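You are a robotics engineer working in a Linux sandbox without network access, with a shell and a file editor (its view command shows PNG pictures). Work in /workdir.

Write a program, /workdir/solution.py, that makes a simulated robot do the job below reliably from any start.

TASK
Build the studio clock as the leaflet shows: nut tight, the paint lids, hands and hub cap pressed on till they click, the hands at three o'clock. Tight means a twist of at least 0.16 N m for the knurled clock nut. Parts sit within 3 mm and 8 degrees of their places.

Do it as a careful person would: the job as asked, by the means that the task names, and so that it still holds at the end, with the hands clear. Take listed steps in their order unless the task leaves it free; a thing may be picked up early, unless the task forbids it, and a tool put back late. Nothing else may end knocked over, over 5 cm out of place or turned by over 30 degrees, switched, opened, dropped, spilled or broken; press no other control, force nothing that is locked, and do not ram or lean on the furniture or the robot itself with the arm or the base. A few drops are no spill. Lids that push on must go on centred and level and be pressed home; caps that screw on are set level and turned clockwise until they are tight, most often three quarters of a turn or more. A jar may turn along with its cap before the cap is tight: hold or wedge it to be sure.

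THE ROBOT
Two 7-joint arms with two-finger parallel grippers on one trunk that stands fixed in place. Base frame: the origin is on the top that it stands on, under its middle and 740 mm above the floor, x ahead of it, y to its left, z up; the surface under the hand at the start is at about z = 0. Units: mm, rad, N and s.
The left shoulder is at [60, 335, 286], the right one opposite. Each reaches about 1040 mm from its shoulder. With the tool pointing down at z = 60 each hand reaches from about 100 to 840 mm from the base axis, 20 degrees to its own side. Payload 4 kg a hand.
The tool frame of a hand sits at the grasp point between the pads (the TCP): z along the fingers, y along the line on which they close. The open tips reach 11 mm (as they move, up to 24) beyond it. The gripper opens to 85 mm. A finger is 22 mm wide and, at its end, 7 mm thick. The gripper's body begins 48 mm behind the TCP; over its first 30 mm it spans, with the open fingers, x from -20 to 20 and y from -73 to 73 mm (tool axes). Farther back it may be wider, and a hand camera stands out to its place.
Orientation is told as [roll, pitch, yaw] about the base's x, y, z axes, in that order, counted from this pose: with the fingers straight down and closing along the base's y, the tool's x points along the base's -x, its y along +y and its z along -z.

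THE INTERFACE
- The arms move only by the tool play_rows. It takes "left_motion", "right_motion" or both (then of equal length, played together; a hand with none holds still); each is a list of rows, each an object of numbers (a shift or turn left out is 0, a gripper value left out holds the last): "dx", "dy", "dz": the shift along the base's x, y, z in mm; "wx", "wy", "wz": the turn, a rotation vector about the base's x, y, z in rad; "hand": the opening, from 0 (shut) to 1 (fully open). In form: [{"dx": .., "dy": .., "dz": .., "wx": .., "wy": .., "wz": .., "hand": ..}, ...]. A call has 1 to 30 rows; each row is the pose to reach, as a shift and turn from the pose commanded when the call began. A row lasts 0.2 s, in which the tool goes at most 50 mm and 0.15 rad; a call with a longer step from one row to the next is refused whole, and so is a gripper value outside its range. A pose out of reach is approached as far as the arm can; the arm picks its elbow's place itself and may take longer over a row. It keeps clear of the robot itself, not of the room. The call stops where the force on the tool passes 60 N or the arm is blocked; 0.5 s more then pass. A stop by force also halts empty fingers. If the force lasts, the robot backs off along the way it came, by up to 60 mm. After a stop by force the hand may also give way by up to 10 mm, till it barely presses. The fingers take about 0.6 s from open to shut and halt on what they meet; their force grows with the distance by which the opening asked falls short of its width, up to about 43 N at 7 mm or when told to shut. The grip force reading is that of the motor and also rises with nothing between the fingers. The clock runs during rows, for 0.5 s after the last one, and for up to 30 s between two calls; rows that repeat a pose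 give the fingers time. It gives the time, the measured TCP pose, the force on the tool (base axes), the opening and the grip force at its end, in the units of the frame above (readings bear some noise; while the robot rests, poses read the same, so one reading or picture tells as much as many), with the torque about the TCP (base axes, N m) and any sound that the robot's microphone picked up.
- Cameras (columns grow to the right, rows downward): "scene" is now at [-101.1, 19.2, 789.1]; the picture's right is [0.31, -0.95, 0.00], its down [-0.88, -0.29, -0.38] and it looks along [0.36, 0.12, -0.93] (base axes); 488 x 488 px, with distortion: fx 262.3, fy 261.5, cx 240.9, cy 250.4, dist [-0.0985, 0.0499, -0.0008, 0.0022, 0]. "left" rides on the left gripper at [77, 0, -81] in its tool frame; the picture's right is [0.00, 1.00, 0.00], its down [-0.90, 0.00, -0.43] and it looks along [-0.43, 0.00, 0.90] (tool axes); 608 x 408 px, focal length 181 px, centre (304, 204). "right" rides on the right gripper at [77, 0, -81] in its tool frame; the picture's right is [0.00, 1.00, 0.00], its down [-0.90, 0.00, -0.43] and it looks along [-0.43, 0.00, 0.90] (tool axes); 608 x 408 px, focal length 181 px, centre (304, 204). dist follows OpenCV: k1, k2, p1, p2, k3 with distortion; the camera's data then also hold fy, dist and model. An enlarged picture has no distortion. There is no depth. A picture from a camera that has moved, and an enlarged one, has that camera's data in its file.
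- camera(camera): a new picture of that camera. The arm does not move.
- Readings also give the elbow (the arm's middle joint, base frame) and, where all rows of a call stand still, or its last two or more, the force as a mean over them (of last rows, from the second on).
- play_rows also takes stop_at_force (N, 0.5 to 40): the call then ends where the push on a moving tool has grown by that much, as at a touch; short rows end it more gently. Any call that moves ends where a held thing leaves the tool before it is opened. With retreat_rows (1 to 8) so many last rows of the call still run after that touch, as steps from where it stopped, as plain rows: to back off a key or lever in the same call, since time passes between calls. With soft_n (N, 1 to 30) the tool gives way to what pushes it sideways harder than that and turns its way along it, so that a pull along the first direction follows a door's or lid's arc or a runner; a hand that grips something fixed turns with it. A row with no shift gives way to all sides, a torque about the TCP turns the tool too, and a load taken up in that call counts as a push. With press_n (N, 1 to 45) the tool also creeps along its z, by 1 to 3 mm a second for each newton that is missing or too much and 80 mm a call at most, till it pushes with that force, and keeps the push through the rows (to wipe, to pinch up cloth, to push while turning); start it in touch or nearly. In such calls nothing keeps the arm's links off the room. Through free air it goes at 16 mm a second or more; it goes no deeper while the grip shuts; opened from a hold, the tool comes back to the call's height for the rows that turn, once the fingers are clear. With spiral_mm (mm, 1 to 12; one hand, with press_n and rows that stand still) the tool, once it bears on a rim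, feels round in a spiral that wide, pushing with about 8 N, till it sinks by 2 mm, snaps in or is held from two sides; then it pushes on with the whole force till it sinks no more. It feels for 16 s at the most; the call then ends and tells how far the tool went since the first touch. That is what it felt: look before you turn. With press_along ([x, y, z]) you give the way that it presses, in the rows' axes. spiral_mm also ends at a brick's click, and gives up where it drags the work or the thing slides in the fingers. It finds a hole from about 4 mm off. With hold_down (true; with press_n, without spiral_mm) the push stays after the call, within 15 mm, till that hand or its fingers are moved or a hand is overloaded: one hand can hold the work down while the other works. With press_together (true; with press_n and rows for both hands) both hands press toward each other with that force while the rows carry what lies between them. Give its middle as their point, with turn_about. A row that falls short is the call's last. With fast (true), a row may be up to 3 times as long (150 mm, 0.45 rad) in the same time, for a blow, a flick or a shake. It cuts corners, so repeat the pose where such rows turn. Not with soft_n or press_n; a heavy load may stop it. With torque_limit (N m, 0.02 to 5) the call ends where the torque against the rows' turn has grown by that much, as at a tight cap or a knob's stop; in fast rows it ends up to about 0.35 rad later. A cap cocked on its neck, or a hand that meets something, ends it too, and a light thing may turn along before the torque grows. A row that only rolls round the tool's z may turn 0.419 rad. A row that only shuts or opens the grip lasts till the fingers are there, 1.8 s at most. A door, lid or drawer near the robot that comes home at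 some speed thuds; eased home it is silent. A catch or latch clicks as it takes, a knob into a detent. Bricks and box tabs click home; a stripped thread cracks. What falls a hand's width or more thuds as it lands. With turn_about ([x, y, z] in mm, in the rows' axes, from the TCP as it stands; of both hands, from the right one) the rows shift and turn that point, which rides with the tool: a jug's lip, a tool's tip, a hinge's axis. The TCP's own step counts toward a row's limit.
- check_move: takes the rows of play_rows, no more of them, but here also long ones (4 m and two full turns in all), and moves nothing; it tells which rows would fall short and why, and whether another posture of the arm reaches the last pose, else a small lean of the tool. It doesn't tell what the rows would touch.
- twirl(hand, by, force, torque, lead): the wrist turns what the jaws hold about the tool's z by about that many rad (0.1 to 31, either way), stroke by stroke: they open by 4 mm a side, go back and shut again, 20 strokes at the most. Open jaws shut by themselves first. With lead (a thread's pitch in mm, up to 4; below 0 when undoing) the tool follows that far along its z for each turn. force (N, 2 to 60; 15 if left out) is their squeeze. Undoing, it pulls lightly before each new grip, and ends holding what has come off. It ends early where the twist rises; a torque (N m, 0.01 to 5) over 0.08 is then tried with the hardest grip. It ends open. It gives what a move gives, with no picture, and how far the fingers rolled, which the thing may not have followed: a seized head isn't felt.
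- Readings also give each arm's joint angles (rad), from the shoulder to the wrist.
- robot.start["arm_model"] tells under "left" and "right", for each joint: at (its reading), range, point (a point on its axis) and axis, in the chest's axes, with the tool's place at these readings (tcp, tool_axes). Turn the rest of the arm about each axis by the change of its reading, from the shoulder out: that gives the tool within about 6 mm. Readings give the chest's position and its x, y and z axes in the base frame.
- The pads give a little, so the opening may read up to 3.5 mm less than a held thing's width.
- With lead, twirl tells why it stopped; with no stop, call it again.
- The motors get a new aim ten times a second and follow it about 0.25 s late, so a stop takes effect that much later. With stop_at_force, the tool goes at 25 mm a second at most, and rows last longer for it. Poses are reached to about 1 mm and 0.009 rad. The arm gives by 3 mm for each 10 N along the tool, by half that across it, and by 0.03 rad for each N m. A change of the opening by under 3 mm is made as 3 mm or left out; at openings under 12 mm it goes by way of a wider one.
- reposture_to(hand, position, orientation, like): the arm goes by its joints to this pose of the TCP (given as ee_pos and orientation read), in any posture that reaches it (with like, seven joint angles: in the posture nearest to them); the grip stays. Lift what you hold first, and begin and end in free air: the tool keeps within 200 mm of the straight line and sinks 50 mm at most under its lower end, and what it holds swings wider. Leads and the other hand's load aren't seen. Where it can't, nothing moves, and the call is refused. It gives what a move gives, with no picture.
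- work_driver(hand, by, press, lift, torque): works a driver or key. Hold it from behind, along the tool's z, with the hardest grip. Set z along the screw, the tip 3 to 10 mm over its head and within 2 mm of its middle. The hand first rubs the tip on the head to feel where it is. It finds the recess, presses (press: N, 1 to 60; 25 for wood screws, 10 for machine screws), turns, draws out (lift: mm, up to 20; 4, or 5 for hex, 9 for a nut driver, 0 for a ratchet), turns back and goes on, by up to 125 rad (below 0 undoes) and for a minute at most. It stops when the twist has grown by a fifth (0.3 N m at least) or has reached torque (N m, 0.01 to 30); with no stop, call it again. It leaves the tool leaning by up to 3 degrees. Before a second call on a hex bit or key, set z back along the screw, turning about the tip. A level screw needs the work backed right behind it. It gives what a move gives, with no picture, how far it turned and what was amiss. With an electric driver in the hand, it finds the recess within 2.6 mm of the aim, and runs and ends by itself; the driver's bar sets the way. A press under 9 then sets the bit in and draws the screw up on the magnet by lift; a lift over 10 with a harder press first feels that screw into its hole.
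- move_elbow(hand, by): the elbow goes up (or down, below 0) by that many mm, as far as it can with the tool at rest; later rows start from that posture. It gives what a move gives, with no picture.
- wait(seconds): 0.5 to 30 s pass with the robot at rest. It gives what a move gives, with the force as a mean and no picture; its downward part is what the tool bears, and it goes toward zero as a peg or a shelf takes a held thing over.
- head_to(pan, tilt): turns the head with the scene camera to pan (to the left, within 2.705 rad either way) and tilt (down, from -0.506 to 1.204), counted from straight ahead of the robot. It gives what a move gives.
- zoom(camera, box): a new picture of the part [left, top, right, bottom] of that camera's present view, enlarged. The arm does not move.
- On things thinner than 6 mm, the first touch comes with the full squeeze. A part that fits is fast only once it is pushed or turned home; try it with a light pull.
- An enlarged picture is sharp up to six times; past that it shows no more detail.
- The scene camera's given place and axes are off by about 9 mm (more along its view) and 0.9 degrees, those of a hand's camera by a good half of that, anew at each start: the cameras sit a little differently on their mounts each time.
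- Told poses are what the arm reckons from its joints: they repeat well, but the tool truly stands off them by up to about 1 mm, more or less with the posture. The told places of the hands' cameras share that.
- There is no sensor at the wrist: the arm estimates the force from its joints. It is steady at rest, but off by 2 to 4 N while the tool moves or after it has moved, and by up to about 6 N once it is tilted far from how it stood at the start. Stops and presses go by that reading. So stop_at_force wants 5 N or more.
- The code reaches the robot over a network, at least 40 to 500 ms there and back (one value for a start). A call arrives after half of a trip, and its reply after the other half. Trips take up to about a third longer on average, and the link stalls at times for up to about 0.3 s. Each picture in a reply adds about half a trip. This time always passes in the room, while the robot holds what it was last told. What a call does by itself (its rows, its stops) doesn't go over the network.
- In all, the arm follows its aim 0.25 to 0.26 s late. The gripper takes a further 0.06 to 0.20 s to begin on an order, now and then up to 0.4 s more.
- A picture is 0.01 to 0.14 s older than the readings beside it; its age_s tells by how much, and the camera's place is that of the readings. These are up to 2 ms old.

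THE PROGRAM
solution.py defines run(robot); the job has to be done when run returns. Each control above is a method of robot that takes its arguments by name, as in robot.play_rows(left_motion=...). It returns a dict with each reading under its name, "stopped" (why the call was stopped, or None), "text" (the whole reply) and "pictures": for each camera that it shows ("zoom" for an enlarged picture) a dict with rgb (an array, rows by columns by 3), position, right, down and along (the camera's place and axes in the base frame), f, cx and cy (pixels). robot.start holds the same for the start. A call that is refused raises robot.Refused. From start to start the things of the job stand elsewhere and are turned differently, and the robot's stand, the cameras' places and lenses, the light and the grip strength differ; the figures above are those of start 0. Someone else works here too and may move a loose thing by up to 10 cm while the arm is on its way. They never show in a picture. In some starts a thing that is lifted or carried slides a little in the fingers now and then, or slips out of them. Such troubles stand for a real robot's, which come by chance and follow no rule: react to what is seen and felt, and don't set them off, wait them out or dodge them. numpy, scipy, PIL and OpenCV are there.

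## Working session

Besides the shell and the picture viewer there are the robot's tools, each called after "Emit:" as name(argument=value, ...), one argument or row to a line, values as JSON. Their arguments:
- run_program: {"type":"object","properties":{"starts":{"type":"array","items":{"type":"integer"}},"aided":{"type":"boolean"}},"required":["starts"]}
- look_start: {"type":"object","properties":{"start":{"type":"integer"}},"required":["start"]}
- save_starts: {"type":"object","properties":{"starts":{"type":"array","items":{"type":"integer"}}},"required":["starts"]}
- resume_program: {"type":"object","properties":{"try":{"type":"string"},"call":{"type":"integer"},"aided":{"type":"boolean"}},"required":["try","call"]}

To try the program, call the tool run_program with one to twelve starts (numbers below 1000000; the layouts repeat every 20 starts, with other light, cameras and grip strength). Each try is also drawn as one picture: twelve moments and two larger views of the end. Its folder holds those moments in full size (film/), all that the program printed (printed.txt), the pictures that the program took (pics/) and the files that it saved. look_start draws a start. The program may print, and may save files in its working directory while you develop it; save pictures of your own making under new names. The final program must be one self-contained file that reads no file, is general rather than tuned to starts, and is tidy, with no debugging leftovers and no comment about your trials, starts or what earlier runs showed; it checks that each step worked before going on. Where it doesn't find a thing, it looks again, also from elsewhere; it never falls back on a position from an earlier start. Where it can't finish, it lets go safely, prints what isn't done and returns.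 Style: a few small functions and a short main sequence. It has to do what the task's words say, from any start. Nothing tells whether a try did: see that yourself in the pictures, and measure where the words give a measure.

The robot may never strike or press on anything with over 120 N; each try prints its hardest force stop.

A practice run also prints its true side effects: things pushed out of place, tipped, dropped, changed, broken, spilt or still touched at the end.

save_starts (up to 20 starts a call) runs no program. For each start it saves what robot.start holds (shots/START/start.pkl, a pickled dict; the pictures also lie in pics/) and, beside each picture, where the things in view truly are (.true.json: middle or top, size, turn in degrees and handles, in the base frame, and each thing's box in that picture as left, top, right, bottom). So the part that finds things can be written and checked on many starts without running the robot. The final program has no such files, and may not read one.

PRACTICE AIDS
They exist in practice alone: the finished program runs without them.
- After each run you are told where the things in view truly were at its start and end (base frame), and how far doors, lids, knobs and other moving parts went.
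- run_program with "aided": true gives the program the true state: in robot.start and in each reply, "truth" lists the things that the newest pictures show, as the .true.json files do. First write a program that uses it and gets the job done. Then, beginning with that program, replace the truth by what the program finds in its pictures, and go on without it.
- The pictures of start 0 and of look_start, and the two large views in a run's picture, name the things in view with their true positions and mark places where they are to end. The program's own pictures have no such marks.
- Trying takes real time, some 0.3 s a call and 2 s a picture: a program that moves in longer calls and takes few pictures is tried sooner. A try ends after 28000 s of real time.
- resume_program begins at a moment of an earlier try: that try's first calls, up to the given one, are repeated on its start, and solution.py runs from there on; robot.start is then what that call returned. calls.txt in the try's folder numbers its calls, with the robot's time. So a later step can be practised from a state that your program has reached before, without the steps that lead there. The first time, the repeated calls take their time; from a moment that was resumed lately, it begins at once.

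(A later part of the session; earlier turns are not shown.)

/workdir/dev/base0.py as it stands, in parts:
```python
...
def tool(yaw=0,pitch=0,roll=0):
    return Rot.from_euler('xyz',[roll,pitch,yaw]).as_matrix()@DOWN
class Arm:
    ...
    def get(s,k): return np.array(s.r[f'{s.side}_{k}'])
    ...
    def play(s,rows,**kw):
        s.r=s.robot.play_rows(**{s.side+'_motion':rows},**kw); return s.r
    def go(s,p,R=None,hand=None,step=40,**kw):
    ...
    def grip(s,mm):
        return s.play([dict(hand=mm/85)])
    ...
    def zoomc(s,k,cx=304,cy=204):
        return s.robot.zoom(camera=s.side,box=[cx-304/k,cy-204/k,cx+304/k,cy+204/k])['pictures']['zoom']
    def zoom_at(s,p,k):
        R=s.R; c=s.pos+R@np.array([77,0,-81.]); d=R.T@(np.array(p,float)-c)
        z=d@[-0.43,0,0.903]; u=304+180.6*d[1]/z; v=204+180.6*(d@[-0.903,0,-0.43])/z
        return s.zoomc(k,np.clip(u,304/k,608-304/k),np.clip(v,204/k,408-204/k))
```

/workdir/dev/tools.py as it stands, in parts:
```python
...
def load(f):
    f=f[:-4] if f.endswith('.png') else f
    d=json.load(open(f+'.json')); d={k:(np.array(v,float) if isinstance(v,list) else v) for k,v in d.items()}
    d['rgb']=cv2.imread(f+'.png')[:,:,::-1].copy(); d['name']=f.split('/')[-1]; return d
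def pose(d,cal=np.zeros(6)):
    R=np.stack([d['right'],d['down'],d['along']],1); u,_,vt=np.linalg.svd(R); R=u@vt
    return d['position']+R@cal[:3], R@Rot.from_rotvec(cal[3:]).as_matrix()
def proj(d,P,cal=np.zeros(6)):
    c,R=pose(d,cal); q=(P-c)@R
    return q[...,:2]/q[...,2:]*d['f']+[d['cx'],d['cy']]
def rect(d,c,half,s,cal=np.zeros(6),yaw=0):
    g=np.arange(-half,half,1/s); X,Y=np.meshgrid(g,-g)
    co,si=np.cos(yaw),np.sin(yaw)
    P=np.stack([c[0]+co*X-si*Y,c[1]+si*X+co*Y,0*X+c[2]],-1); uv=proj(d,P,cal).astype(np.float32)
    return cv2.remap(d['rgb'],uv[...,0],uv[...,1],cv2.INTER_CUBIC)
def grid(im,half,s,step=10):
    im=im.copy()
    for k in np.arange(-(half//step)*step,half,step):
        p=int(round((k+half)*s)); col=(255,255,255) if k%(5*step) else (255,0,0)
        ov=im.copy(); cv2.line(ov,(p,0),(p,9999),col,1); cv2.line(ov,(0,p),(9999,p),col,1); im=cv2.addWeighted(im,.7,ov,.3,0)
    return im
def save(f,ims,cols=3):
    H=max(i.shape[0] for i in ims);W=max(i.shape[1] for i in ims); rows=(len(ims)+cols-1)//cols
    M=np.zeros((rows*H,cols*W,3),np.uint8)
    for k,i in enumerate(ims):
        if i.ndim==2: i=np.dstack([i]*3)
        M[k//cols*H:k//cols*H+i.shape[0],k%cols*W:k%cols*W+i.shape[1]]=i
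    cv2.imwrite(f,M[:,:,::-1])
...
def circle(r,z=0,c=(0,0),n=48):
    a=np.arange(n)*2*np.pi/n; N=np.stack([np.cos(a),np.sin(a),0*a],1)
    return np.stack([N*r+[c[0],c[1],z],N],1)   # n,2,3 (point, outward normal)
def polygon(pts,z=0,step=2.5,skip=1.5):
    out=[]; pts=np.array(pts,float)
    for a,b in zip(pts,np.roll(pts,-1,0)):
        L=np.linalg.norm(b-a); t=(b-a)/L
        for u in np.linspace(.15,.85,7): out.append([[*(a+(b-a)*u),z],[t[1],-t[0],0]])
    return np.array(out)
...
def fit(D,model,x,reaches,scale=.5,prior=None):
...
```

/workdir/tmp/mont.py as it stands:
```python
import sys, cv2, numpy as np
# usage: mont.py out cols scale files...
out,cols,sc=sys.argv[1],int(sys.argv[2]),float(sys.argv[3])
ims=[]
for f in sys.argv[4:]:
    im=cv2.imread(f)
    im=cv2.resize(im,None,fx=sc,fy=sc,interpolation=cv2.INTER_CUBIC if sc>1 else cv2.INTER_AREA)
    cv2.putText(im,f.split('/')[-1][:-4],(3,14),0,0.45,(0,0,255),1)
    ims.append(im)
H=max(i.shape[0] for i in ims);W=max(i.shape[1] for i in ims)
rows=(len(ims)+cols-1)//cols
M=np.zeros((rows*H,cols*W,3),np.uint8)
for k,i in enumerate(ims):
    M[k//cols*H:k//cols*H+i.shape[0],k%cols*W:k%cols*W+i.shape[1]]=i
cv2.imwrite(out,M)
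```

View /workdir/tmp/a.png

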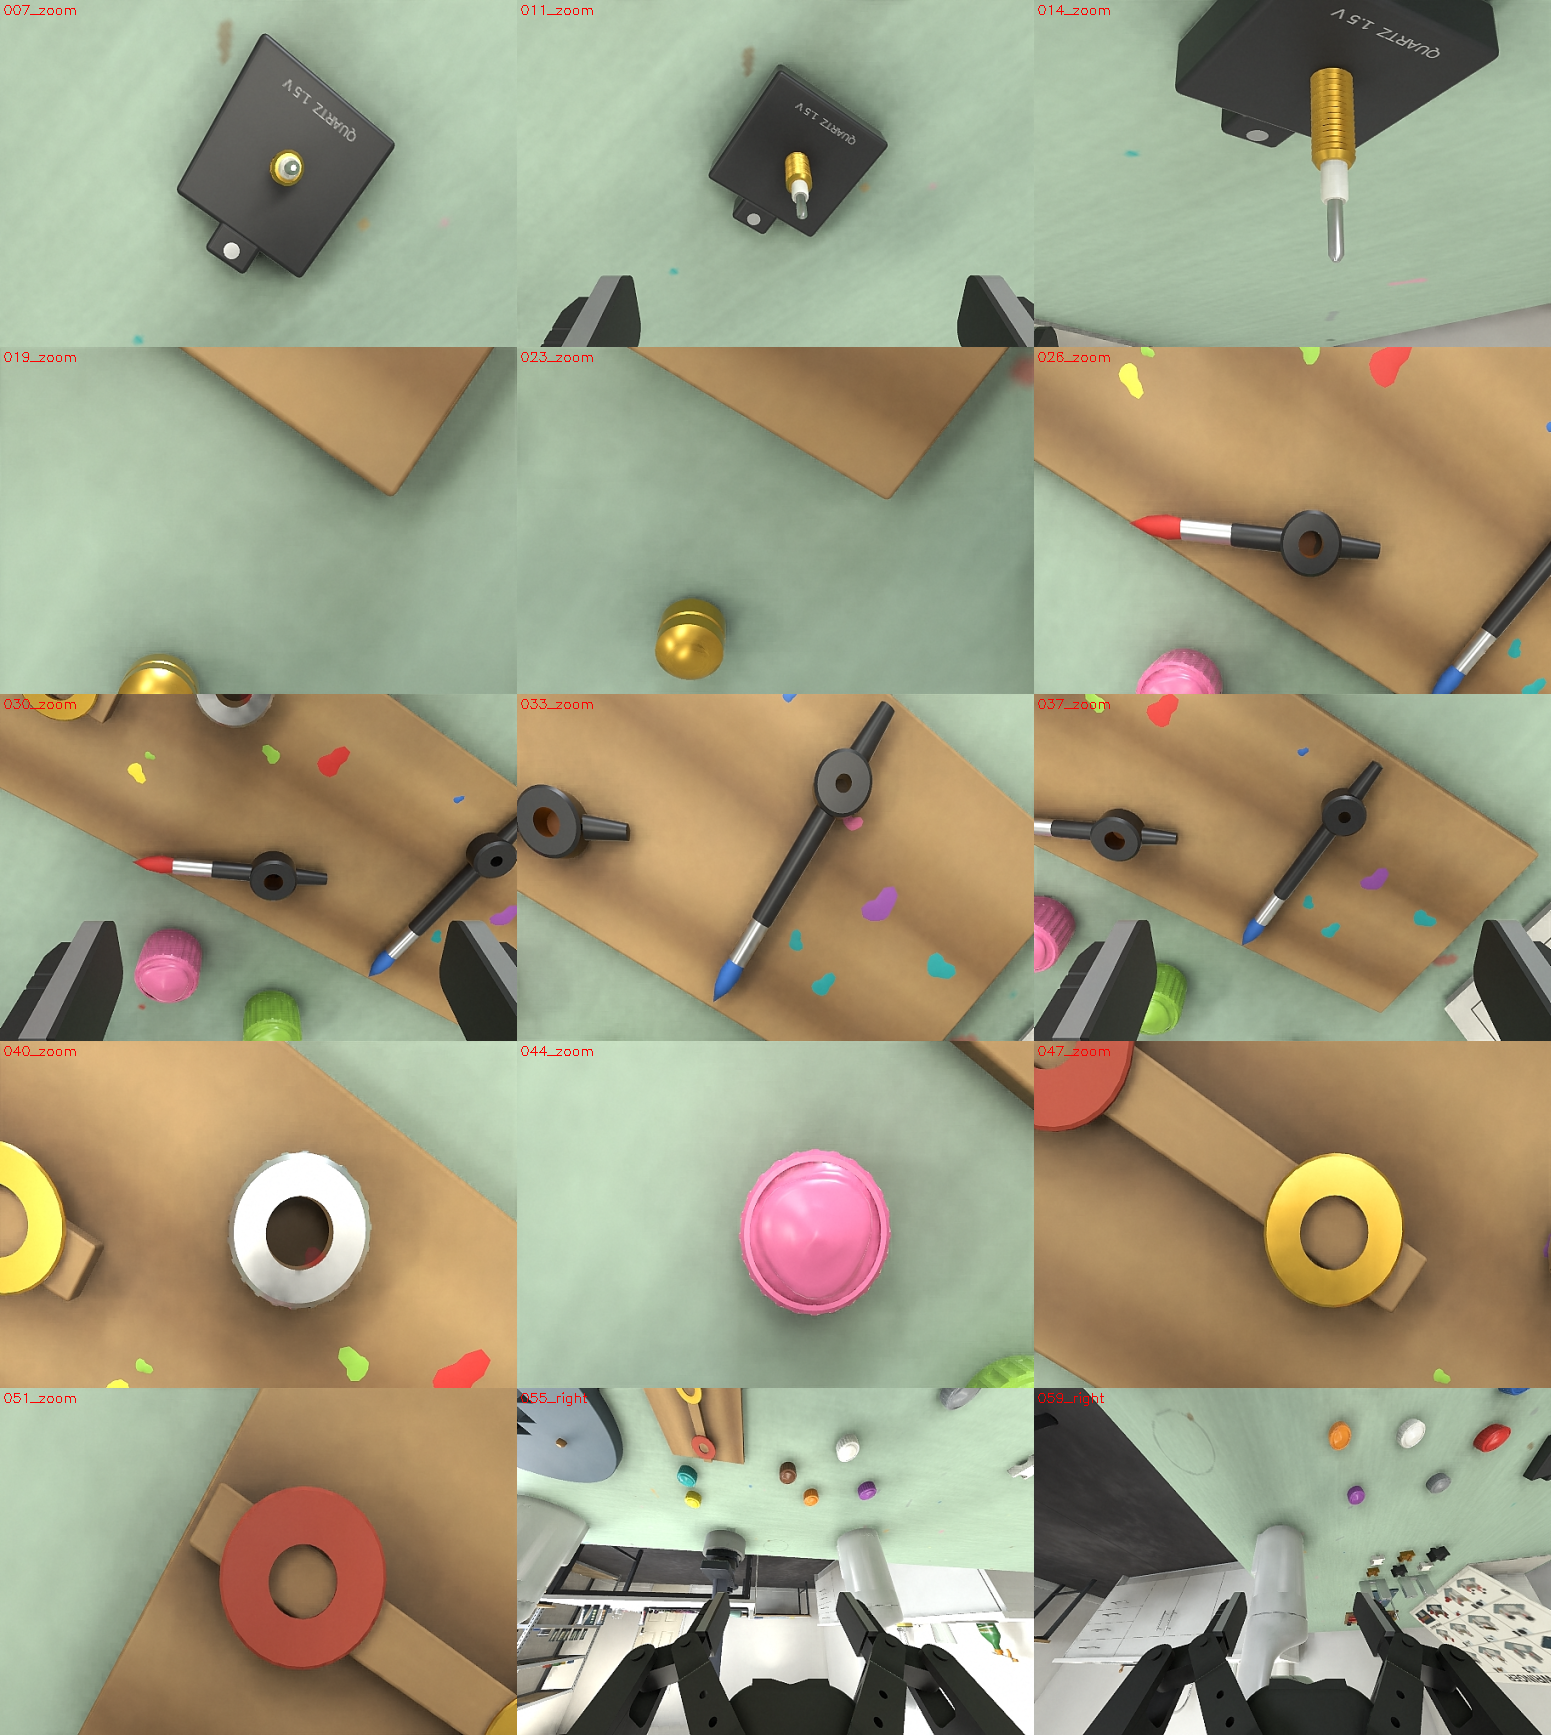

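```bash
cd /workdir; cat > tmp/t3.py <<'EOF'
import sys; sys.path.insert(0,'dev')
from tools import *
np.set_printoptions(precision=2,suppress=True,linewidth=170)
cal=np.array([-5.924,-2.461,-3.996,-.00917,-.00005,-.00167])
L=lambda n,r='006':load(f'runs/{r}_start0/pics/{n}_zoom.png')
def ray(d,u,v):
    c,R=pose(d,cal); w=R@[(u-d['cx'])/d['f'],(v-d['cy'])/d['f'],1]; return c,w/np.linalg.norm(w)
def tri(obs):
    A=0;b=0
    for d,u,v in obs:
        c,w=ray(d,u,v); M=np.eye(3)-np.outer(w,w); A=A+M; b=b+M@c
    return np.linalg.solve(A,b)
def onz(d,u,v,z):
    c,w=ray(d,u,v); return c+w*(z-c[2])/w[2]
k=1/.85
# movement
D=[L('007'),L('011')]
sq=lambda a:polygon([(a,-a),(a,a),(-a,a),(-a,-a)])
print('hanger dot',tri([(D[0],231*k,250*k),(D[1],(754-517)*k,219*k),(L('014'),(1257-1034)*k,135*k)]))
print('tip',tri([(D[0],293*k,167*k),(L('014'),(1336-1034)*k,261*k)]))
d=L('014'); c=np.array([463.5,-243.5])
hub=tri([(L('026'),(1310-1034)*k,(543-347)*k),(L('030'),273*k,(882-694)*k)]); print('hour hub',hub)
tip=tri([(L('026'),(1131-1034)*k,(523-347)*k),(L('030'),133*k,(862-694)*k)]); print('hour tip',tip,np.linalg.norm((tip-hub)[:2]))
hub2=tri([(L('033'),(843-517)*k,(783-694)*k),(L('037'),(1344-1034)*k,(817-694)*k)]); print('min hub',hub2)
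tip2=tri([(L('033'),(714-517)*k,(1001-694)*k),(L('037'),(1242-1034)*k,(945-694)*k)]); print('min tip',tip2,np.linalg.norm((tip2-hub2)[:2]))
print('strip corner',tri([(L('019'),391*k,(496-347)*k),(L('023'),(887-517)*k,(499-347)*k)]))
cap=tri([(L('023'),(690-517)*k,(650-347)*k),(load('runs/004_start0/pics/043_zoom.png'),(1236-1034)*k,(1218-1041)*k)]);print('cap',cap)
ims=[]
for dd,p,yaw,half in ((L('007'),[465,-249,17],np.radians(-164),45),(L('026'),hub,np.arctan2(*(tip-hub)[1::-1]),45),(L('033'),hub2/2+tip2/2,np.arctan2(*(tip2-hub2)[1::-1]),45)):
    ims.append(grid(rect(dd,p,half,5.5,cal,yaw),half,5.5,5))
for n,p in (('040',[331,14,18]),('044',[365,-90,18]),('047',[290,-10,18]),('051',[240,-10,18])):
    d=L(n)
    for r in ((11.2,5) if n!='044' else (11.5,10.8,9.5)) if n!='051' else (13.5,5.5):
        x,e,m=fit([d],lambda x,i:(circle(x[2],p[2],x[:2]),cal,0),np.r_[p[:2],r],[8,4,2]); print(n,x,round(e,2),m)
# side view of the shaft on the vertical plane through it
def vert(d,p,half,s):
    c,R=pose(d,cal); a=np.r_[(np.array(p)-c)[:2],0]; a/=np.linalg.norm(a); t=np.cross(a,[0,0,1])
    g=np.arange(-half,half,1/s); X,Y=np.meshgrid(g,-g); P=np.array(p)+X[...,None]*t+Y[...,None]*[0,0,1]
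    uv=proj(d,P,cal).astype(np.float32); return grid(cv2.remap(d['rgb'],uv[...,0],uv[...,1],cv2.INTER_CUBIC),half,s,5)
ims.append(vert(L('014'),[465,-249,40],25,10))
ims.append(vert(L('043','004'),[*cap[:2],10],25,10))
ims.append(vert(L('040','004'),[365,-90,10],25,10))
save('tmp/a.png',ims,3)
EOF
python3 tmp/t3.py
```

```text
hanger dot [ 472.66 -276.08   15.59]
tip [ 463.4  -243.91   61.24]
hour hub [374.98 -32.79  15.88]
hour tip [332.86 -54.6   10.48] 47.43715322229461
min hub [432.03  13.04  14.85]
min tip [432.43 -51.67  10.36] 64.70646713915463
strip corner [499.81 -54.77   6.56]
cap [486.97 -99.03   8.73]
040 [331.02  14.06  10.91] 0.11 40
040 [331.07  14.06   5.22] 0.09 48
044 [364.61 -90.01  11.39] 0.34 36
044 [364.83 -90.27  10.25] 0.1 45
044 [365.09 -90.     9.92] 0.37 30
047 [289.97  -9.96  10.51] 0.11 48
047 [289.97  -9.96   5.29] 0.09 48
051 [239.96  -9.86  12.91] 0.19 48
051 [239.99  -9.85   5.33] 0.13 48
```

View /workdir/tmp/a.png

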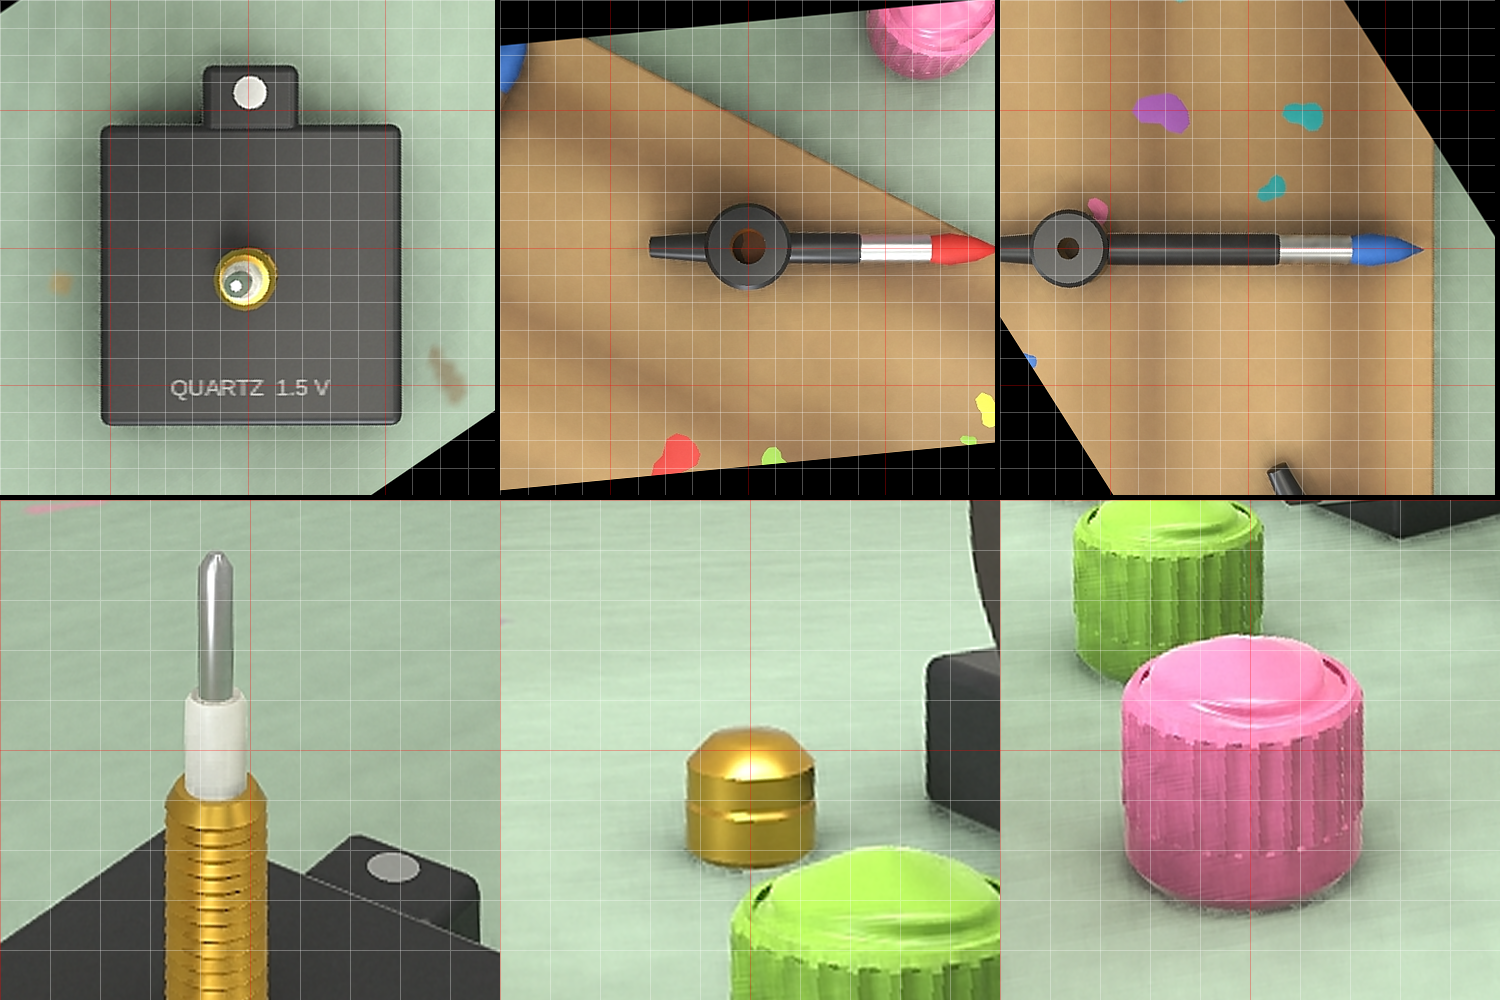

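```bash
cd /workdir
cat > dev/base1.py <<'EOF'
def fmt(a): return np.array2string(np.asarray(a,float),precision=2,suppress_small=True,separator=' ')
def st(A,tag=''):
    r=A.r; extra=[l for l in r['text'].split('\n') if not l.startswith(('time_s','left_','right_','chest','head')) and 'joints allow' not in l]
    print(tag,fmt(A.pos),fmt(A.get('orientation')*57.3),'F',fmt(A.get('contact_force')),'T',fmt(A.get('torque')),'o',A.get('opening'),A.get('finger_force'),r['stopped'] or '',' | '.join(extra))
def settle(A,p,R,tol=.15):
    for i in range(4):
        A.go(p,R)
        if np.linalg.norm(A.pos-p)<tol: break
    return i
def truth(robot,*names):
    for t in robot.camera(camera='scene')['truth']:
        if any(n in t['name'] for n in names): print('   truth',t['name'],t['centre'],t['yaw'],t['tilt'],t['foot_top_z'])
EOF
cat > dev/e4.py <<'EOF'
def run(robot):
    L,A=Arm(robot,'left'),Arm(robot,'right')
    L.go([330,600,350],tool(0.8))
    R=tool(-1.2)
    A.go([270,-310,60],R)
    for w in (85,56,25,0):
        A.grip(w); A.go([270,-310,32 if w<80 else 20],R); A.play([dict(dz=-i) for i in range(1,20)],stop_at_force=5); st(A,f'touch{w}')
        A.go([270,-310,60],R)
    p=np.array([270,-310,60.])
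    for d in ([0,0,0],[.3,0,0],[0,.3,0],[0,0,-20],[0,0,-3],[5,0,0],[0,0,40],[0,0,-10]):
        p=p+d; o=[]
        for k in range(3):
            A.go(p,R); o.append(fmt(np.r_[A.pos-p,Rot.from_matrix(A.R@R.T).as_rotvec()*1000]))
        print(d,*o)
EOF
cat dev/base0.py dev/base1.py dev/e4.py > solution.py
```

```text
(no output)
```

Emit:
run_program(
  starts=[0],
  aided=true,
)

```text
start 0: the program ran to its end; ended at 65 s after 42 calls; force stops 0; side effects: none; picture: runs/007_start0/film.png
truly, at the start (base frame, mm): clock back middle [269.0, 181.0, 15.0], turned 96.0 degrees; clock movement middle [465.0, -249.0, 31.0], turned -164.0 degrees; rubber gasket middle [240.0, -10.0, 17.0], turned -90.0 degrees; wooden palette middle [317.0, 469.0, 34.0], turned 17.0 degrees; brass washer middle [290.0, -10.0, 17.0], turned -90.0 degrees; knurled clock nut middle [331.0, 14.0, 13.0], turned 11.0 degrees; yellow paint lid middle [146.0, 33.0, 11.0], turned -41.0 degrees; orange paint lid middle [179.0, -164.0, 11.0], turned 160.0 degrees; red paint lid middle [356.0, -208.0, 11.0], turned 40.0 degrees; pink paint lid middle [365.0, -90.0, 11.0], turned -104.0 degrees; purple paint lid middle [206.0, -248.0, 11.0], turned -165.0 degrees; blue paint lid middle [347.0, -157.0, 11.0], turned -76.0 degrees; teal paint lid middle [191.0, 27.0, 11.0], turned -101.0 degrees; green paint lid middle [416.0, -96.0, 11.0], turned -118.0 degrees; brown paint lid middle [217.0, -116.0, 11.0], turned -62.0 degrees; black paint lid middle [417.0, -161.0, 11.0], turned -83.0 degrees
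truly, at the end (base frame, mm): clock back middle [269.0, 181.0, 15.0], turned 96.0 degrees; clock movement middle [465.0, -249.0, 31.0], turned -164.0 degrees; rubber gasket middle [240.0, -10.0, 17.0], turned -90.0 degrees; wooden palette middle [317.0, 469.0, 34.0], turned 17.0 degrees; brass washer middle [290.0, -10.0, 17.0], turned -90.0 degrees; knurled clock nut middle [331.0, 14.0, 13.0], turned 11.0 degrees; yellow paint lid middle [146.0, 33.0, 11.0], turned -41.0 degrees; orange paint lid middle [179.0, -164.0, 11.0], turned 160.0 degrees; red paint lid middle [356.0, -208.0, 11.0], turned 40.0 degrees; pink paint lid middle [365.0, -90.0, 11.0], turned -104.0 degrees; purple paint lid middle [206.0, -248.0, 11.0], turned -165.0 degrees; blue paint lid middle [347.0, -157.0, 11.0], turned -76.0 degrees; teal paint lid middle [191.0, 27.0, 11.0], turned -101.0 degrees; green paint lid middle [416.0, -96.0, 11.0], turned -118.0 degrees; brown paint lid middle [217.0, -116.0, 11.0], turned -62.0 degrees; black paint lid middle [417.0, -161.0, 11.0], turned -83.0 degrees
touch85 [ 279.  -308.1   39.5] [ -0.69   0.17 -67.1 ] F [ 0.3 -0.5  3.7] T [ 0.06 -0.01  0.04] o 85.3 0.0  right hand out of reach, approached as far as the arm can: row 18 (row 18: joint 4 at its end (1 is at the shoulder); short by 3.0 mm and 0.0 rad)
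touch56 [ 279.7 -309.2   31. ] [ -1.49   0.4  -68.02] F [-0.2  0.4  2.8] T [-0.11  0.    0.03] o 56.1 0.1  
touch25 [ 279.7 -309.    24.2] [ -1.49   0.29 -68.53] F [-0.8 -1.5  2.7] T [ 0.13 -0.27 -0.04] o 25.2 0.1 stopped in row 19 (right hand): the force on the tool changed by as much as was asked; the commanded pose now lies on the row's line, as far along as the tool got stopped in row 19 (right hand): the force on the tool changed by as much as was asked; the commanded pose now lies on the row's line, as far along as the tool got
touch0 [ 280.2 -308.6   24. ] [ -1.49   0.4  -68.53] F [ 0.6 -0.5  0.7] T [0.01 0.03 0.02] o 0.0 32.5 stopped in row 16 (right hand): the force on the tool changed by as much as was asked; the commanded pose now lies on the row's line, as far along as the tool got stopped in row 16 (right hand): the force on the tool changed by as much as was asked; the commanded pose now lies on the row's line, as far along as the tool got
[0, 0, 0] [  8.5    0.7  -23.2   -4.1   24.17   5.06] [  5.9   -0.1  -11.2   -1.1   16.73  -3.96] [ 4.5   0.3  -5.1  -1.1  16.73 -3.96]
[0.3, 0, 0] [ 3.8   0.2  -2.5  -0.81 15.79  4.04] [ 3.9   0.5  -1.5  -0.81 15.79  4.04] [ 4.    0.4   0.3  -0.81 15.79  4.04]
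[0, 0.3, 0] [ 4.    0.3   0.2  -1.83 18.59 -3.95] [ 4.    0.2   0.2  -1.83 18.59 -3.95] [ 4.5   0.6   0.6   1.42 10.2  -4.98]
[0, 0, -20] [ 4.7   0.6  17.5  -1.15 16.72  2.04] [ 5.6   0.6  15.4  -0.42 14.86  1.03] [ 5.5   0.2  12.5  -2.08 16.36  1.03]
[0, 0, -3] [ 5.5   0.8  13.3  -1.15 16.72  1.04] [ 6.2   0.3  11.5  -4.62 22.88  1.05] [ 6.2   0.3  10.3  -4.62 22.88  1.05]
[5, 0, 0] [ 2.4   0.9   7.2  -4.62 22.88  1.05] [ 3.1   0.6   6.1  -4.62 22.88  1.05] [ 3.8   0.9   4.8  -3.01 16.    1.02]
[0, 0, 40] [ 0.3  -0.4   0.4   2.59 -1.14 -1.  ] [-0.1  -0.2  -0.1   1.86  0.72 -1.  ] [-0.1  -0.3  -0.1   1.86  0.72 -1.  ]
[0, 0, -10] [-0.7   0.5  -0.2   1.14  2.59  1.  ] [ 0.9  -0.1   0.2  -7.25 -0.68  0.99] [-0.4   0.4   0.1   1.86  0.73  1.  ]
```

```bash
cd /workdir; cat > dev/e4.py <<'EOF'
def run(robot):
    L,A=Arm(robot,'left'),Arm(robot,'right')
    L.go([330,600,350],tool(0.8))
    R=tool(-1.2)
    A.go([380,-340,60],R)
    for w in (85,56,35):
        A.grip(w); A.go([380,-340,30 if w<80 else 20],R); A.play([dict(dz=-i) for i in range(1,20)],stop_at_force=5); print(w,A.pos,A.get('contact_force'))
        A.go([380,-340,60],R)
    for p in ([380,-340,80.],[300,100,90.]):
      p=np.array(p); A.go(p+[0,0,50],R);A.go(p+[0,0,50],R)
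      for d in ([0,0,0],[.3,0,0],[0,.3,0],[0,0,-20],[0,0,-3],[5,0,0]):
        p=p+d; o=[]
        for k in range(3):
            A.go(p,R); o.append(fmt(A.pos-p))
        A.r=robot.wait(seconds=1); o.append(fmt(A.pos-p))
        print(d,*o,fmt(Rot.from_matrix(A.R@R.T).as_rotvec()*1000))
      o=[]
      for k in range(10):
        a=A.pos; A.play([dict(dx=.2)]); o.append(fmt(A.pos-a))
      print(*o); o=[]
      for k in range(8):
        A.play([dict(dz=-1.),dict(dz=-2.)]); o.append(fmt(A.pos-p))
      print(*o)
      A.go(p+[0,0,80],R)
EOF
cat dev/base0.py dev/base1.py dev/e4.py > solution.py
```

```text
(no output)
```

Emit:
run_program(
  starts=[0],
  aided=true,
)

```text
start 0: the program ran to its end; ended at 137 s after 104 calls; force stops 0; side effects: none; picture: runs/008_start0/film.png
truly, at the start (base frame, mm): clock back middle [269.0, 181.0, 15.0], turned 96.0 degrees; clock movement middle [465.0, -249.0, 31.0], turned -164.0 degrees; rubber gasket middle [240.0, -10.0, 17.0], turned -90.0 degrees; wooden palette middle [317.0, 469.0, 34.0], turned 17.0 degrees; brass washer middle [290.0, -10.0, 17.0], turned -90.0 degrees; knurled clock nut middle [331.0, 14.0, 13.0], turned 11.0 degrees; yellow paint lid middle [146.0, 33.0, 11.0], turned -41.0 degrees; orange paint lid middle [179.0, -164.0, 11.0], turned 160.0 degrees; red paint lid middle [356.0, -208.0, 11.0], turned 40.0 degrees; pink paint lid middle [365.0, -90.0, 11.0], turned -104.0 degrees; purple paint lid middle [206.0, -248.0, 11.0], turned -165.0 degrees; blue paint lid middle [347.0, -157.0, 11.0], turned -76.0 degrees; teal paint lid middle [191.0, 27.0, 11.0], turned -101.0 degrees; green paint lid middle [416.0, -96.0, 11.0], turned -118.0 degrees; brown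 paint lid middle [217.0, -116.0, 11.0], turned -62.0 degrees; black paint lid middle [417.0, -161.0, 11.0], turned -83.0 degrees
truly, at the end (base frame, mm): clock back middle [269.0, 181.0, 15.0], turned 96.0 degrees; clock movement middle [518.0, -230.0, 31.0], turned -164.0 degrees; rubber gasket middle [240.0, -10.0, 17.0], turned -90.0 degrees; wooden palette middle [317.0, 469.0, 34.0], turned 17.0 degrees; brass washer middle [290.0, -10.0, 17.0], turned -90.0 degrees; knurled clock nut middle [331.0, 14.0, 13.0], turned 11.0 degrees; yellow paint lid middle [146.0, 33.0, 11.0], turned -41.0 degrees; orange paint lid middle [179.0, -164.0, 11.0], turned 160.0 degrees; red paint lid middle [356.0, -208.0, 11.0], turned 40.0 degrees; pink paint lid middle [365.0, -90.0, 11.0], turned -104.0 degrees; purple paint lid middle [206.0, -248.0, 11.0], turned -165.0 degrees; blue paint lid middle [347.0, -157.0, 11.0], turned -76.0 degrees; teal paint lid middle [191.0, 27.0, 11.0], turned -101.0 degrees; green paint lid middle [416.0, -96.0, 11.0], turned -118.0 degrees; brown paint lid middle [217.0, -116.0, 11.0], turned -62.0 degrees; black paint lid middle [417.0, -161.0, 11.0], turned -83.0 degrees
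85 [ 379.8 -339.9   10.8] [-0.5  0.6  2.7]
56 [ 380.4 -340.2   19.7] [ 0.1 -1.7  2.7]
35 [ 379.8 -340.1   22.8] [0.7 0.  2.4]
[0, 0, 0] [-0.1  0.3  0.3] [-0.2  0.2  0.1] [ 0.6 -1.1  0.3] [ 0.5 -1.1  0.2] [ 2.59 -1.14  1.  ]
[0.3, 0, 0] [-0.3  0.3 -0.8] [-0.3  0.   0.1] [ 0.6  0.4 -0.2] [ 0.6  0.4 -0.1] [ 2.59 -1.14  1.  ]
[0, 0.3, 0] [-0.4 -0.2 -0.2] [ 0.8 -0.1  0.4] [-0.8  0.9  0.2] [-0.8  0.7  0.2] [-6.16 -3.47  1.  ]
[0, 0, -20] [-0.4 -0.2 -0.5] [ 0.9 -0.1  0.1] [-0.4 -0.4 -0.1] [-0.2 -0.3 -0.1] [ 2.59 -1.14  1.  ]
[0, 0, -3] [0.  0.3 0.5] [-0.1 -0.5  0.5] [-0.1  0.6 -0.7] [ 0.1  0.2 -0.6] [-5.8  -4.4  -0.99]
[5, 0, 0] [-0.1  0.3 -0.5] [-0.4 -0.5  0.6] [0.6 0.9 0.3] [0.5 0.9 0.4] [ 2.59 -1.14  1.  ]
[0. 0. 0.] [0. 0. 0.] [0. 0. 0.] [ 1.1 -0.9 -0.6] [-0.2  0.1 -0.1] [ 0.   0.  -0.1] [0. 0. 0.] [0.5 0.  0.1] [0. 0. 0.] [0.9 0.6 0. ]
[ 2.7  0.7 -1.7] [ 2.   0.1 -3.9] [ 2.   0.3 -6.1] [ 2.4  0.  -8.3] [ 2.4  0.  -9.6] [  2.3   0.  -11.7] [  2.4   0.9 -14.2] [  2.9   0.7 -16.5]
[0, 0, 0] [-0.1  0.4 -0.7] [ 0.3 -0.6  0.9] [ 0.   0.4 -0.6] [ 0.   0.4 -0.6] [-1.14 -2.59 -1.  ]
[0.3, 0, 0] [-0.3  0.4 -0.6] [-0.2 -0.6  0.4] [ 0.5  0.6 -0.1] [ 0.7  0.3 -0.1] [-2.53  6.53 -1.  ]
[0, 0.3, 0] [-0.4 -0.2  0.1] [-0.5 -0.4 -0.1] [ 0.5 -0.1 -0.1] [ 0.5 -0.1  0. ] [-1.14 -2.59 -1.  ]
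[0, 0, -20] [-0.2  0.8 -0.1] [ 0.  -0.5  0.3] [0.7 0.8 0.2] [0.3 0.2 0.2] [-1.14 -2.59 -1.  ]
[0, 0, -3] [ 0.3  0.1 -0.3] [ 0.4  0.1 -0.3] [-0.8 -0.3  0.9] [-0.7 -0.3  0.8] [ 5.86  9.78 -0.97]
[5, 0, 0] [ 0.   0.5 -0.4] [ 0.4  0.3 -0.4] [-0.2 -1.1  0.4] [-0.2 -1.   0.3] [-1.14 -2.59 -1.  ]
[0. 0. 0.] [0. 0. 0.] [0.8 0.5 0.2] [-0.1 -0.1 -0.1] [0. 0. 0.] [0. 0. 0.] [0. 0. 0.] [0. 0. 0.] [ 1.   0.3 -0.2] [ 0.  -0.1  0.1]
[ 1.6 -0.6 -1.8] [ 1.8 -0.3 -3.6] [ 2.  -0.5 -5.8] [ 1.8 -0.4 -7.9] [ 1.9 -0.1 -9.9] [  1.8  -0.2 -11.9] [  1.9  -0.3 -13.9] [  2.    0.  -15.9]
```

```bash
cd /workdir
cat >> dev/base1.py <<'EOF'
def tr(robot,name): 
    t=[t for t in robot.camera(camera='scene')['truth'] if name in t['name']][0]
    return np.array(t['centre']),np.radians(t['yaw'])
def rz(a): return Rot.from_euler('z',a).as_matrix()
def wrapto(a,lo): return (a-lo)%(2*np.pi)+lo
def turn(A,p,y0,y1,pitch=0):
    n=int(abs(y1-y0)/2.5)+1; p0=A.pos
    for i in range(1,n+1): A.go(p0+(np.array(p)-p0)*i/n,tool(y0+(y1-y0)*i/n,pitch))
def down(A,d,step=1.5,**kw):
    n=int(np.ceil(d/step)); return A.play([dict(dz=-d*i/n) for i in range(1,n+1)],**kw)
EOF
cat > dev/e5.py <<'EOF'
B=np.array([268.7,181.4,0]); BY=1.673
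def run(robot):
    L,A=Arm(robot,'left'),Arm(robot,'right')
    L.go([330,600,350],tool(0.8))
    for k in range(3):
        m,my=tr(robot,'movement'); m=m+rz(my)@[0,-5.5,0]
        y=wrapto(my+np.pi/2,-4.6)
        A.go([*m[:2],85],tool(y))
        m2,my=tr(robot,'movement')
        if np.linalg.norm(m2+rz(my)@[0,-5.5,0]-m)<2: break
    A.go([*m[:2],24],tool(y),hand=75); A.grip(0); st(A,'grip'); A.go([*m[:2],130]); st(A,'lift')
    A.zoomc(3,304,250)
    y2=wrapto(BY+np.pi/2,-4.6); print(y,y2)
    turn(A,B+[0,0,130],y,y2); settle(A,B+[0,0,50],tool(y2),.4); st(A,'above'); A.zoomc(2,304,230)
    down(A,30,stop_at_force=8); st(A,'down'); A.grip(64); A.go(A.pos+[0,0,100]); truth(robot,'movement','back'); A.zoom_at(B+[0,0,20],3)
    y=-np.pi; turn(A,[240,-10,130],y2,y); A.go([240,-10,38.7],tool(y),hand=40); A.grip(23); st(A,'gasket'); A.zoomc(5,304,245); A.go([240,-10,130]); A.zoomc(5,304,245)
    A.go(B+[0,0,130]); settle(A,B+[0,0,92],tool(y),.4); A.zoomc(3,304,235); st(A,'above')
    down(A,54,2,stop_at_force=6); st(A,'down'); A.zoomc(4,304,240); A.grip(36); A.go(A.pos+[0,0,100]); truth(robot,'gasket','movement'); A.zoom_at(B+[0,0,20],5)
    A.go([350,-200,250],tool(-1.5))
    p,py=tr(robot,'palette'); p=np.array([350.4,479,0]);py=.298
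    g=p+rz(py)@[-165,11,0]; print(g)
    for y in (py+np.pi/2,):
        r=robot.check_move(left_motion=[dict(zip(('dx','dy','dz','wz'),map(float,[*(g+[0,0,50]-L.pos),y-.8])))]); print(r['text'])
EOF
cat dev/base0.py dev/base1.py dev/e5.py > solution.py
```

```text
(no output)
```

Emit:
run_program(
  starts=[0],
  aided=true,
)

```text
start 0: the program ran to its end; ended at 55 s after 40 calls; force stops 0; side effects: none; picture: runs/009_start0/film.png
truly, at the start (base frame, mm): clock back middle [269.0, 181.0, 15.0], turned 96.0 degrees; clock movement middle [465.0, -249.0, 31.0], turned -164.0 degrees; rubber gasket middle [240.0, -10.0, 17.0], turned -90.0 degrees; wooden palette middle [317.0, 469.0, 34.0], turned 17.0 degrees; brass washer middle [290.0, -10.0, 17.0], turned -90.0 degrees; knurled clock nut middle [331.0, 14.0, 13.0], turned 11.0 degrees; yellow paint lid middle [146.0, 33.0, 11.0], turned -41.0 degrees; orange paint lid middle [179.0, -164.0, 11.0], turned 160.0 degrees; red paint lid middle [356.0, -208.0, 11.0], turned 40.0 degrees; pink paint lid middle [365.0, -90.0, 11.0], turned -104.0 degrees; purple paint lid middle [206.0, -248.0, 11.0], turned -165.0 degrees; blue paint lid middle [347.0, -157.0, 11.0], turned -76.0 degrees; teal paint lid middle [191.0, 27.0, 11.0], turned -101.0 degrees; green paint lid middle [416.0, -96.0, 11.0], turned -118.0 degrees; brown paint lid middle [217.0, -116.0, 11.0], turned -62.0 degrees; black paint lid middle [417.0, -161.0, 11.0], turned -83.0 degrees
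truly, at the end (base frame, mm): clock back middle [269.0, 181.0, 15.0], turned 96.0 degrees; clock movement middle [263.0, 180.0, 35.0], turned 96.0 degrees; rubber gasket middle [269.0, 181.0, 43.0], turned -98.0 degrees; wooden palette middle [317.0, 469.0, 34.0], turned 17.0 degrees; brass washer middle [290.0, -10.0, 17.0], turned -90.0 degrees; knurled clock nut middle [331.0, 14.0, 13.0], turned 11.0 degrees; yellow paint lid middle [146.0, 33.0, 11.0], turned -41.0 degrees; orange paint lid middle [179.0, -164.0, 11.0], turned 160.0 degrees; red paint lid middle [356.0, -208.0, 11.0], turned 40.0 degrees; pink paint lid middle [365.0, -90.0, 11.0], turned -104.0 degrees; purple paint lid middle [206.0, -248.0, 11.0], turned -165.0 degrees; blue paint lid middle [347.0, -157.0, 11.0], turned -76.0 degrees; teal paint lid middle [191.0, 27.0, 11.0], turned -101.0 degrees; green paint lid middle [416.0, -96.0, 11.0], turned -118.0 degrees; brown paint lid middle [217.0, -116.0, 11.0], turned -62.0 degrees; black paint lid middle [417.0, -161.0, 11.0], turned -83.0 degrees
grip [ 463.3 -243.    24.4] [  0.11   0.17 -73.92] F [-0.2 -1.8  2.8] T [ 0.31 -0.13  0.01] o 56.1 42.8  
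lift [ 463.7 -244.2  130.3] [  0.11   0.17 -73.92] F [-0.4 -0.4  0. ] T [ 0.04 -0.14 -0.04] o 56.1 42.0  
-1.2915436464758039 -3.0393889803846896
above [268.8 181.7  50.9] [  -0.11   -0.11 -174.54] F [-0.2 -0.4  0.8] T [-0.04  0.01  0.04] o 56.1 42.7  
down [269.6 181.3  31.5] [  -0.11    0.4  -174.19] F [0.3 0.4 3.6] T [-0.13 -0.17  0.03] o 56.1 42.7 stopped in row 16 (right hand): the force on the tool changed by as much as was asked; the commanded pose now lies on the row's line, as far along as the tool got stopped in row 16 (right hand): the force on the tool changed by as much as was asked; the commanded pose now lies on the row's line, as far along as the tool got
   truth clock back [269.0, 181.0, 15.0] 96.0 0 [0.0, 30.0]
   truth clock movement [263.0, 180.0, 35.0] 96.0 0 [4.0, 66.0]
gasket [240.3  -9.5  39.2] [ -0.11  -0.23 180.04] F [0.7 0.2 0.8] T [-0.21  0.13 -0.09] o 24.1 4.4  
above [269.5 181.1  91.7] [  -0.11   -0.23 -179.98] F [-1.1 -1.1  2. ] T [ 0.25 -0.28  0.1 ] o 24.1 3.9  
down [269.3 181.3  81.3] [ -0.11  -0.17 180.04] F [-0.4 -1.5  2.9] T [ 0.15 -0.15 -0.13] o 22.8 0.0 stopped in row 6 (right hand): the held thing left the tool; the commanded pose is now the measured one stopped in row 6 (right hand): the held thing left the tool; the commanded pose is now the measured one
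   truth clock movement [263.0, 180.0, 35.0] 96.0 0 [4.0, 66.0]
   truth rubber gasket [269.0, 181.0, 43.0] -98.0 5 [41.0, 46.0]
[189.44257457 441.06970606   0.        ]
left hand would fall short: row 1 (row 1: joint 4 at its end (1 is at the shoulder); short by 61.0 mm and 0.175 rad; no clear posture reaches the last pose from here; it does with the tool turned by [-0.227, 0.122, 0.0] rad about the base axes)
```

```bash
cd /workdir; cd runs/009_start0/pics; python3 ../../../tmp/mont.py ../../../tmp/a.png 4 0.62 $(ls *zoom.png | grep -v ^000)
```

```text
(no output)
```

View /workdir/tmp/a.png

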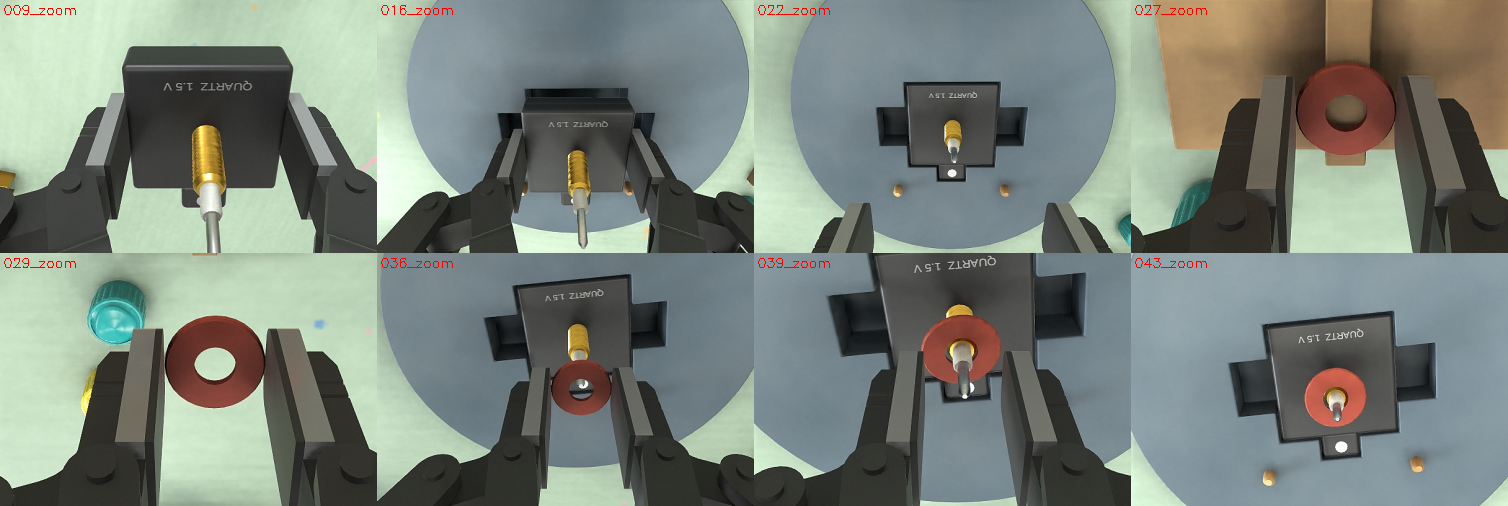

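```bash
cd /workdir; cat runs/009_start0/calls.txt | tr '\n' ';' | cut -c1-900; cat > dev/e6.py <<'EOF'
B=np.array([268.7,181.4,0]); BY=1.673
def run(robot):
    L,A=Arm(robot,'left'),Arm(robot,'right')
    y2=wrapto(BY+np.pi/2,-4.6)
    down(A,6,1,stop_at_force=8); st(A,'down')
    A.go(A.pos+[0,0,1.5]); A.go(A.pos,tool(y2-.5)); st(A,'turned');A.go(A.pos,tool(y2-1.0)); st(A,'turned')
    A.grip(64); A.go(A.pos+[0,0,100]); truth(robot,'movement','back')
    b,by=tr(robot,'back'); b[2]=0
    y=-np.pi; A.go([240,-10,130],tool(y)); A.go([240,-10,38.7],tool(y),hand=40)
    for w in (23,20,17): A.grip(w); st(A,'gasket')
    A.go([240,-10,130]); A.zoomc(5,304,245)
    A.go(b+[0,0,130]); settle(A,b+[0,0,92],tool(y),.5); A.zoomc(3,304,235); st(A,'above')
    down(A,52,2,stop_at_force=6); st(A,'down'); A.zoomc(4,304,240); A.grip(36); A.go(A.pos+[0,0,100]); truth(robot,'gasket','movement'); A.zoom_at(b+[0,0,20],5)
    A.go([350,-200,250],tool(-1.5))
    p=np.array([350.4,479,0]);py=.298
    g=p+rz(py)@[-69.4,0,0]; R=tool(py+np.pi)
    L.go(g+[0,0,150],R,hand=73); settle(L,g+[0,0,62],R,.5); st(L,'over'); robot.camera(camera='left')
    down(L,18,1,stop_at_force=6); st(L,'in'); L.go(L.pos+[0,0,1.5]); L.grip(0); st(L,'grip'); L.go(L.pos+[0,0,60]); st(L,'lift'); robot.camera(camera='left'); truth(robot,'palette')
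EOF
cat dev/base0.py dev/base1.py dev/e6.py > solution.py
```

```text
1 3.8 s play_rows;2 4.2 s camera;3 7.2 s play_rows;4 7.5 s camera;5 8.9 s play_rows;6 10.9 s play_rows;7 12.5 s play_rows;8 12.8 s zoom;9 17.3 s play_rows;10 18.9 s play_rows;11 20.6 s play_rows;12 21.7 s play_rows;13 22.9 s play_rows;14 23.2 s zoom;15 27.5 s play_rows;16 28.7 s play_rows;17 30.1 s play_rows;18 30.5 s camera;19 31.0 s zoom;20 33.1 s play_rows;21 34.6 s play_rows;22 35.9 s play_rows;23 36.2 s zoom;24 37.8 s play_rows;25 38.1 s zoom;26 40.1 s play_rows;27 41.1 s play_rows;28 42.2 s play_rows;29 43.2 s play_rows;30 44.2 s play_rows;31 44.6 s zoom;32 46.5 s play_rows;33 46.8 s zoom;34 48.2 s play_rows;35 49.6 s play_rows;36 50.0 s camera;37 50.5 s zoom;38 54.0 s play_rows;39 54.3 s camera;40 54.8 s check_move;
```

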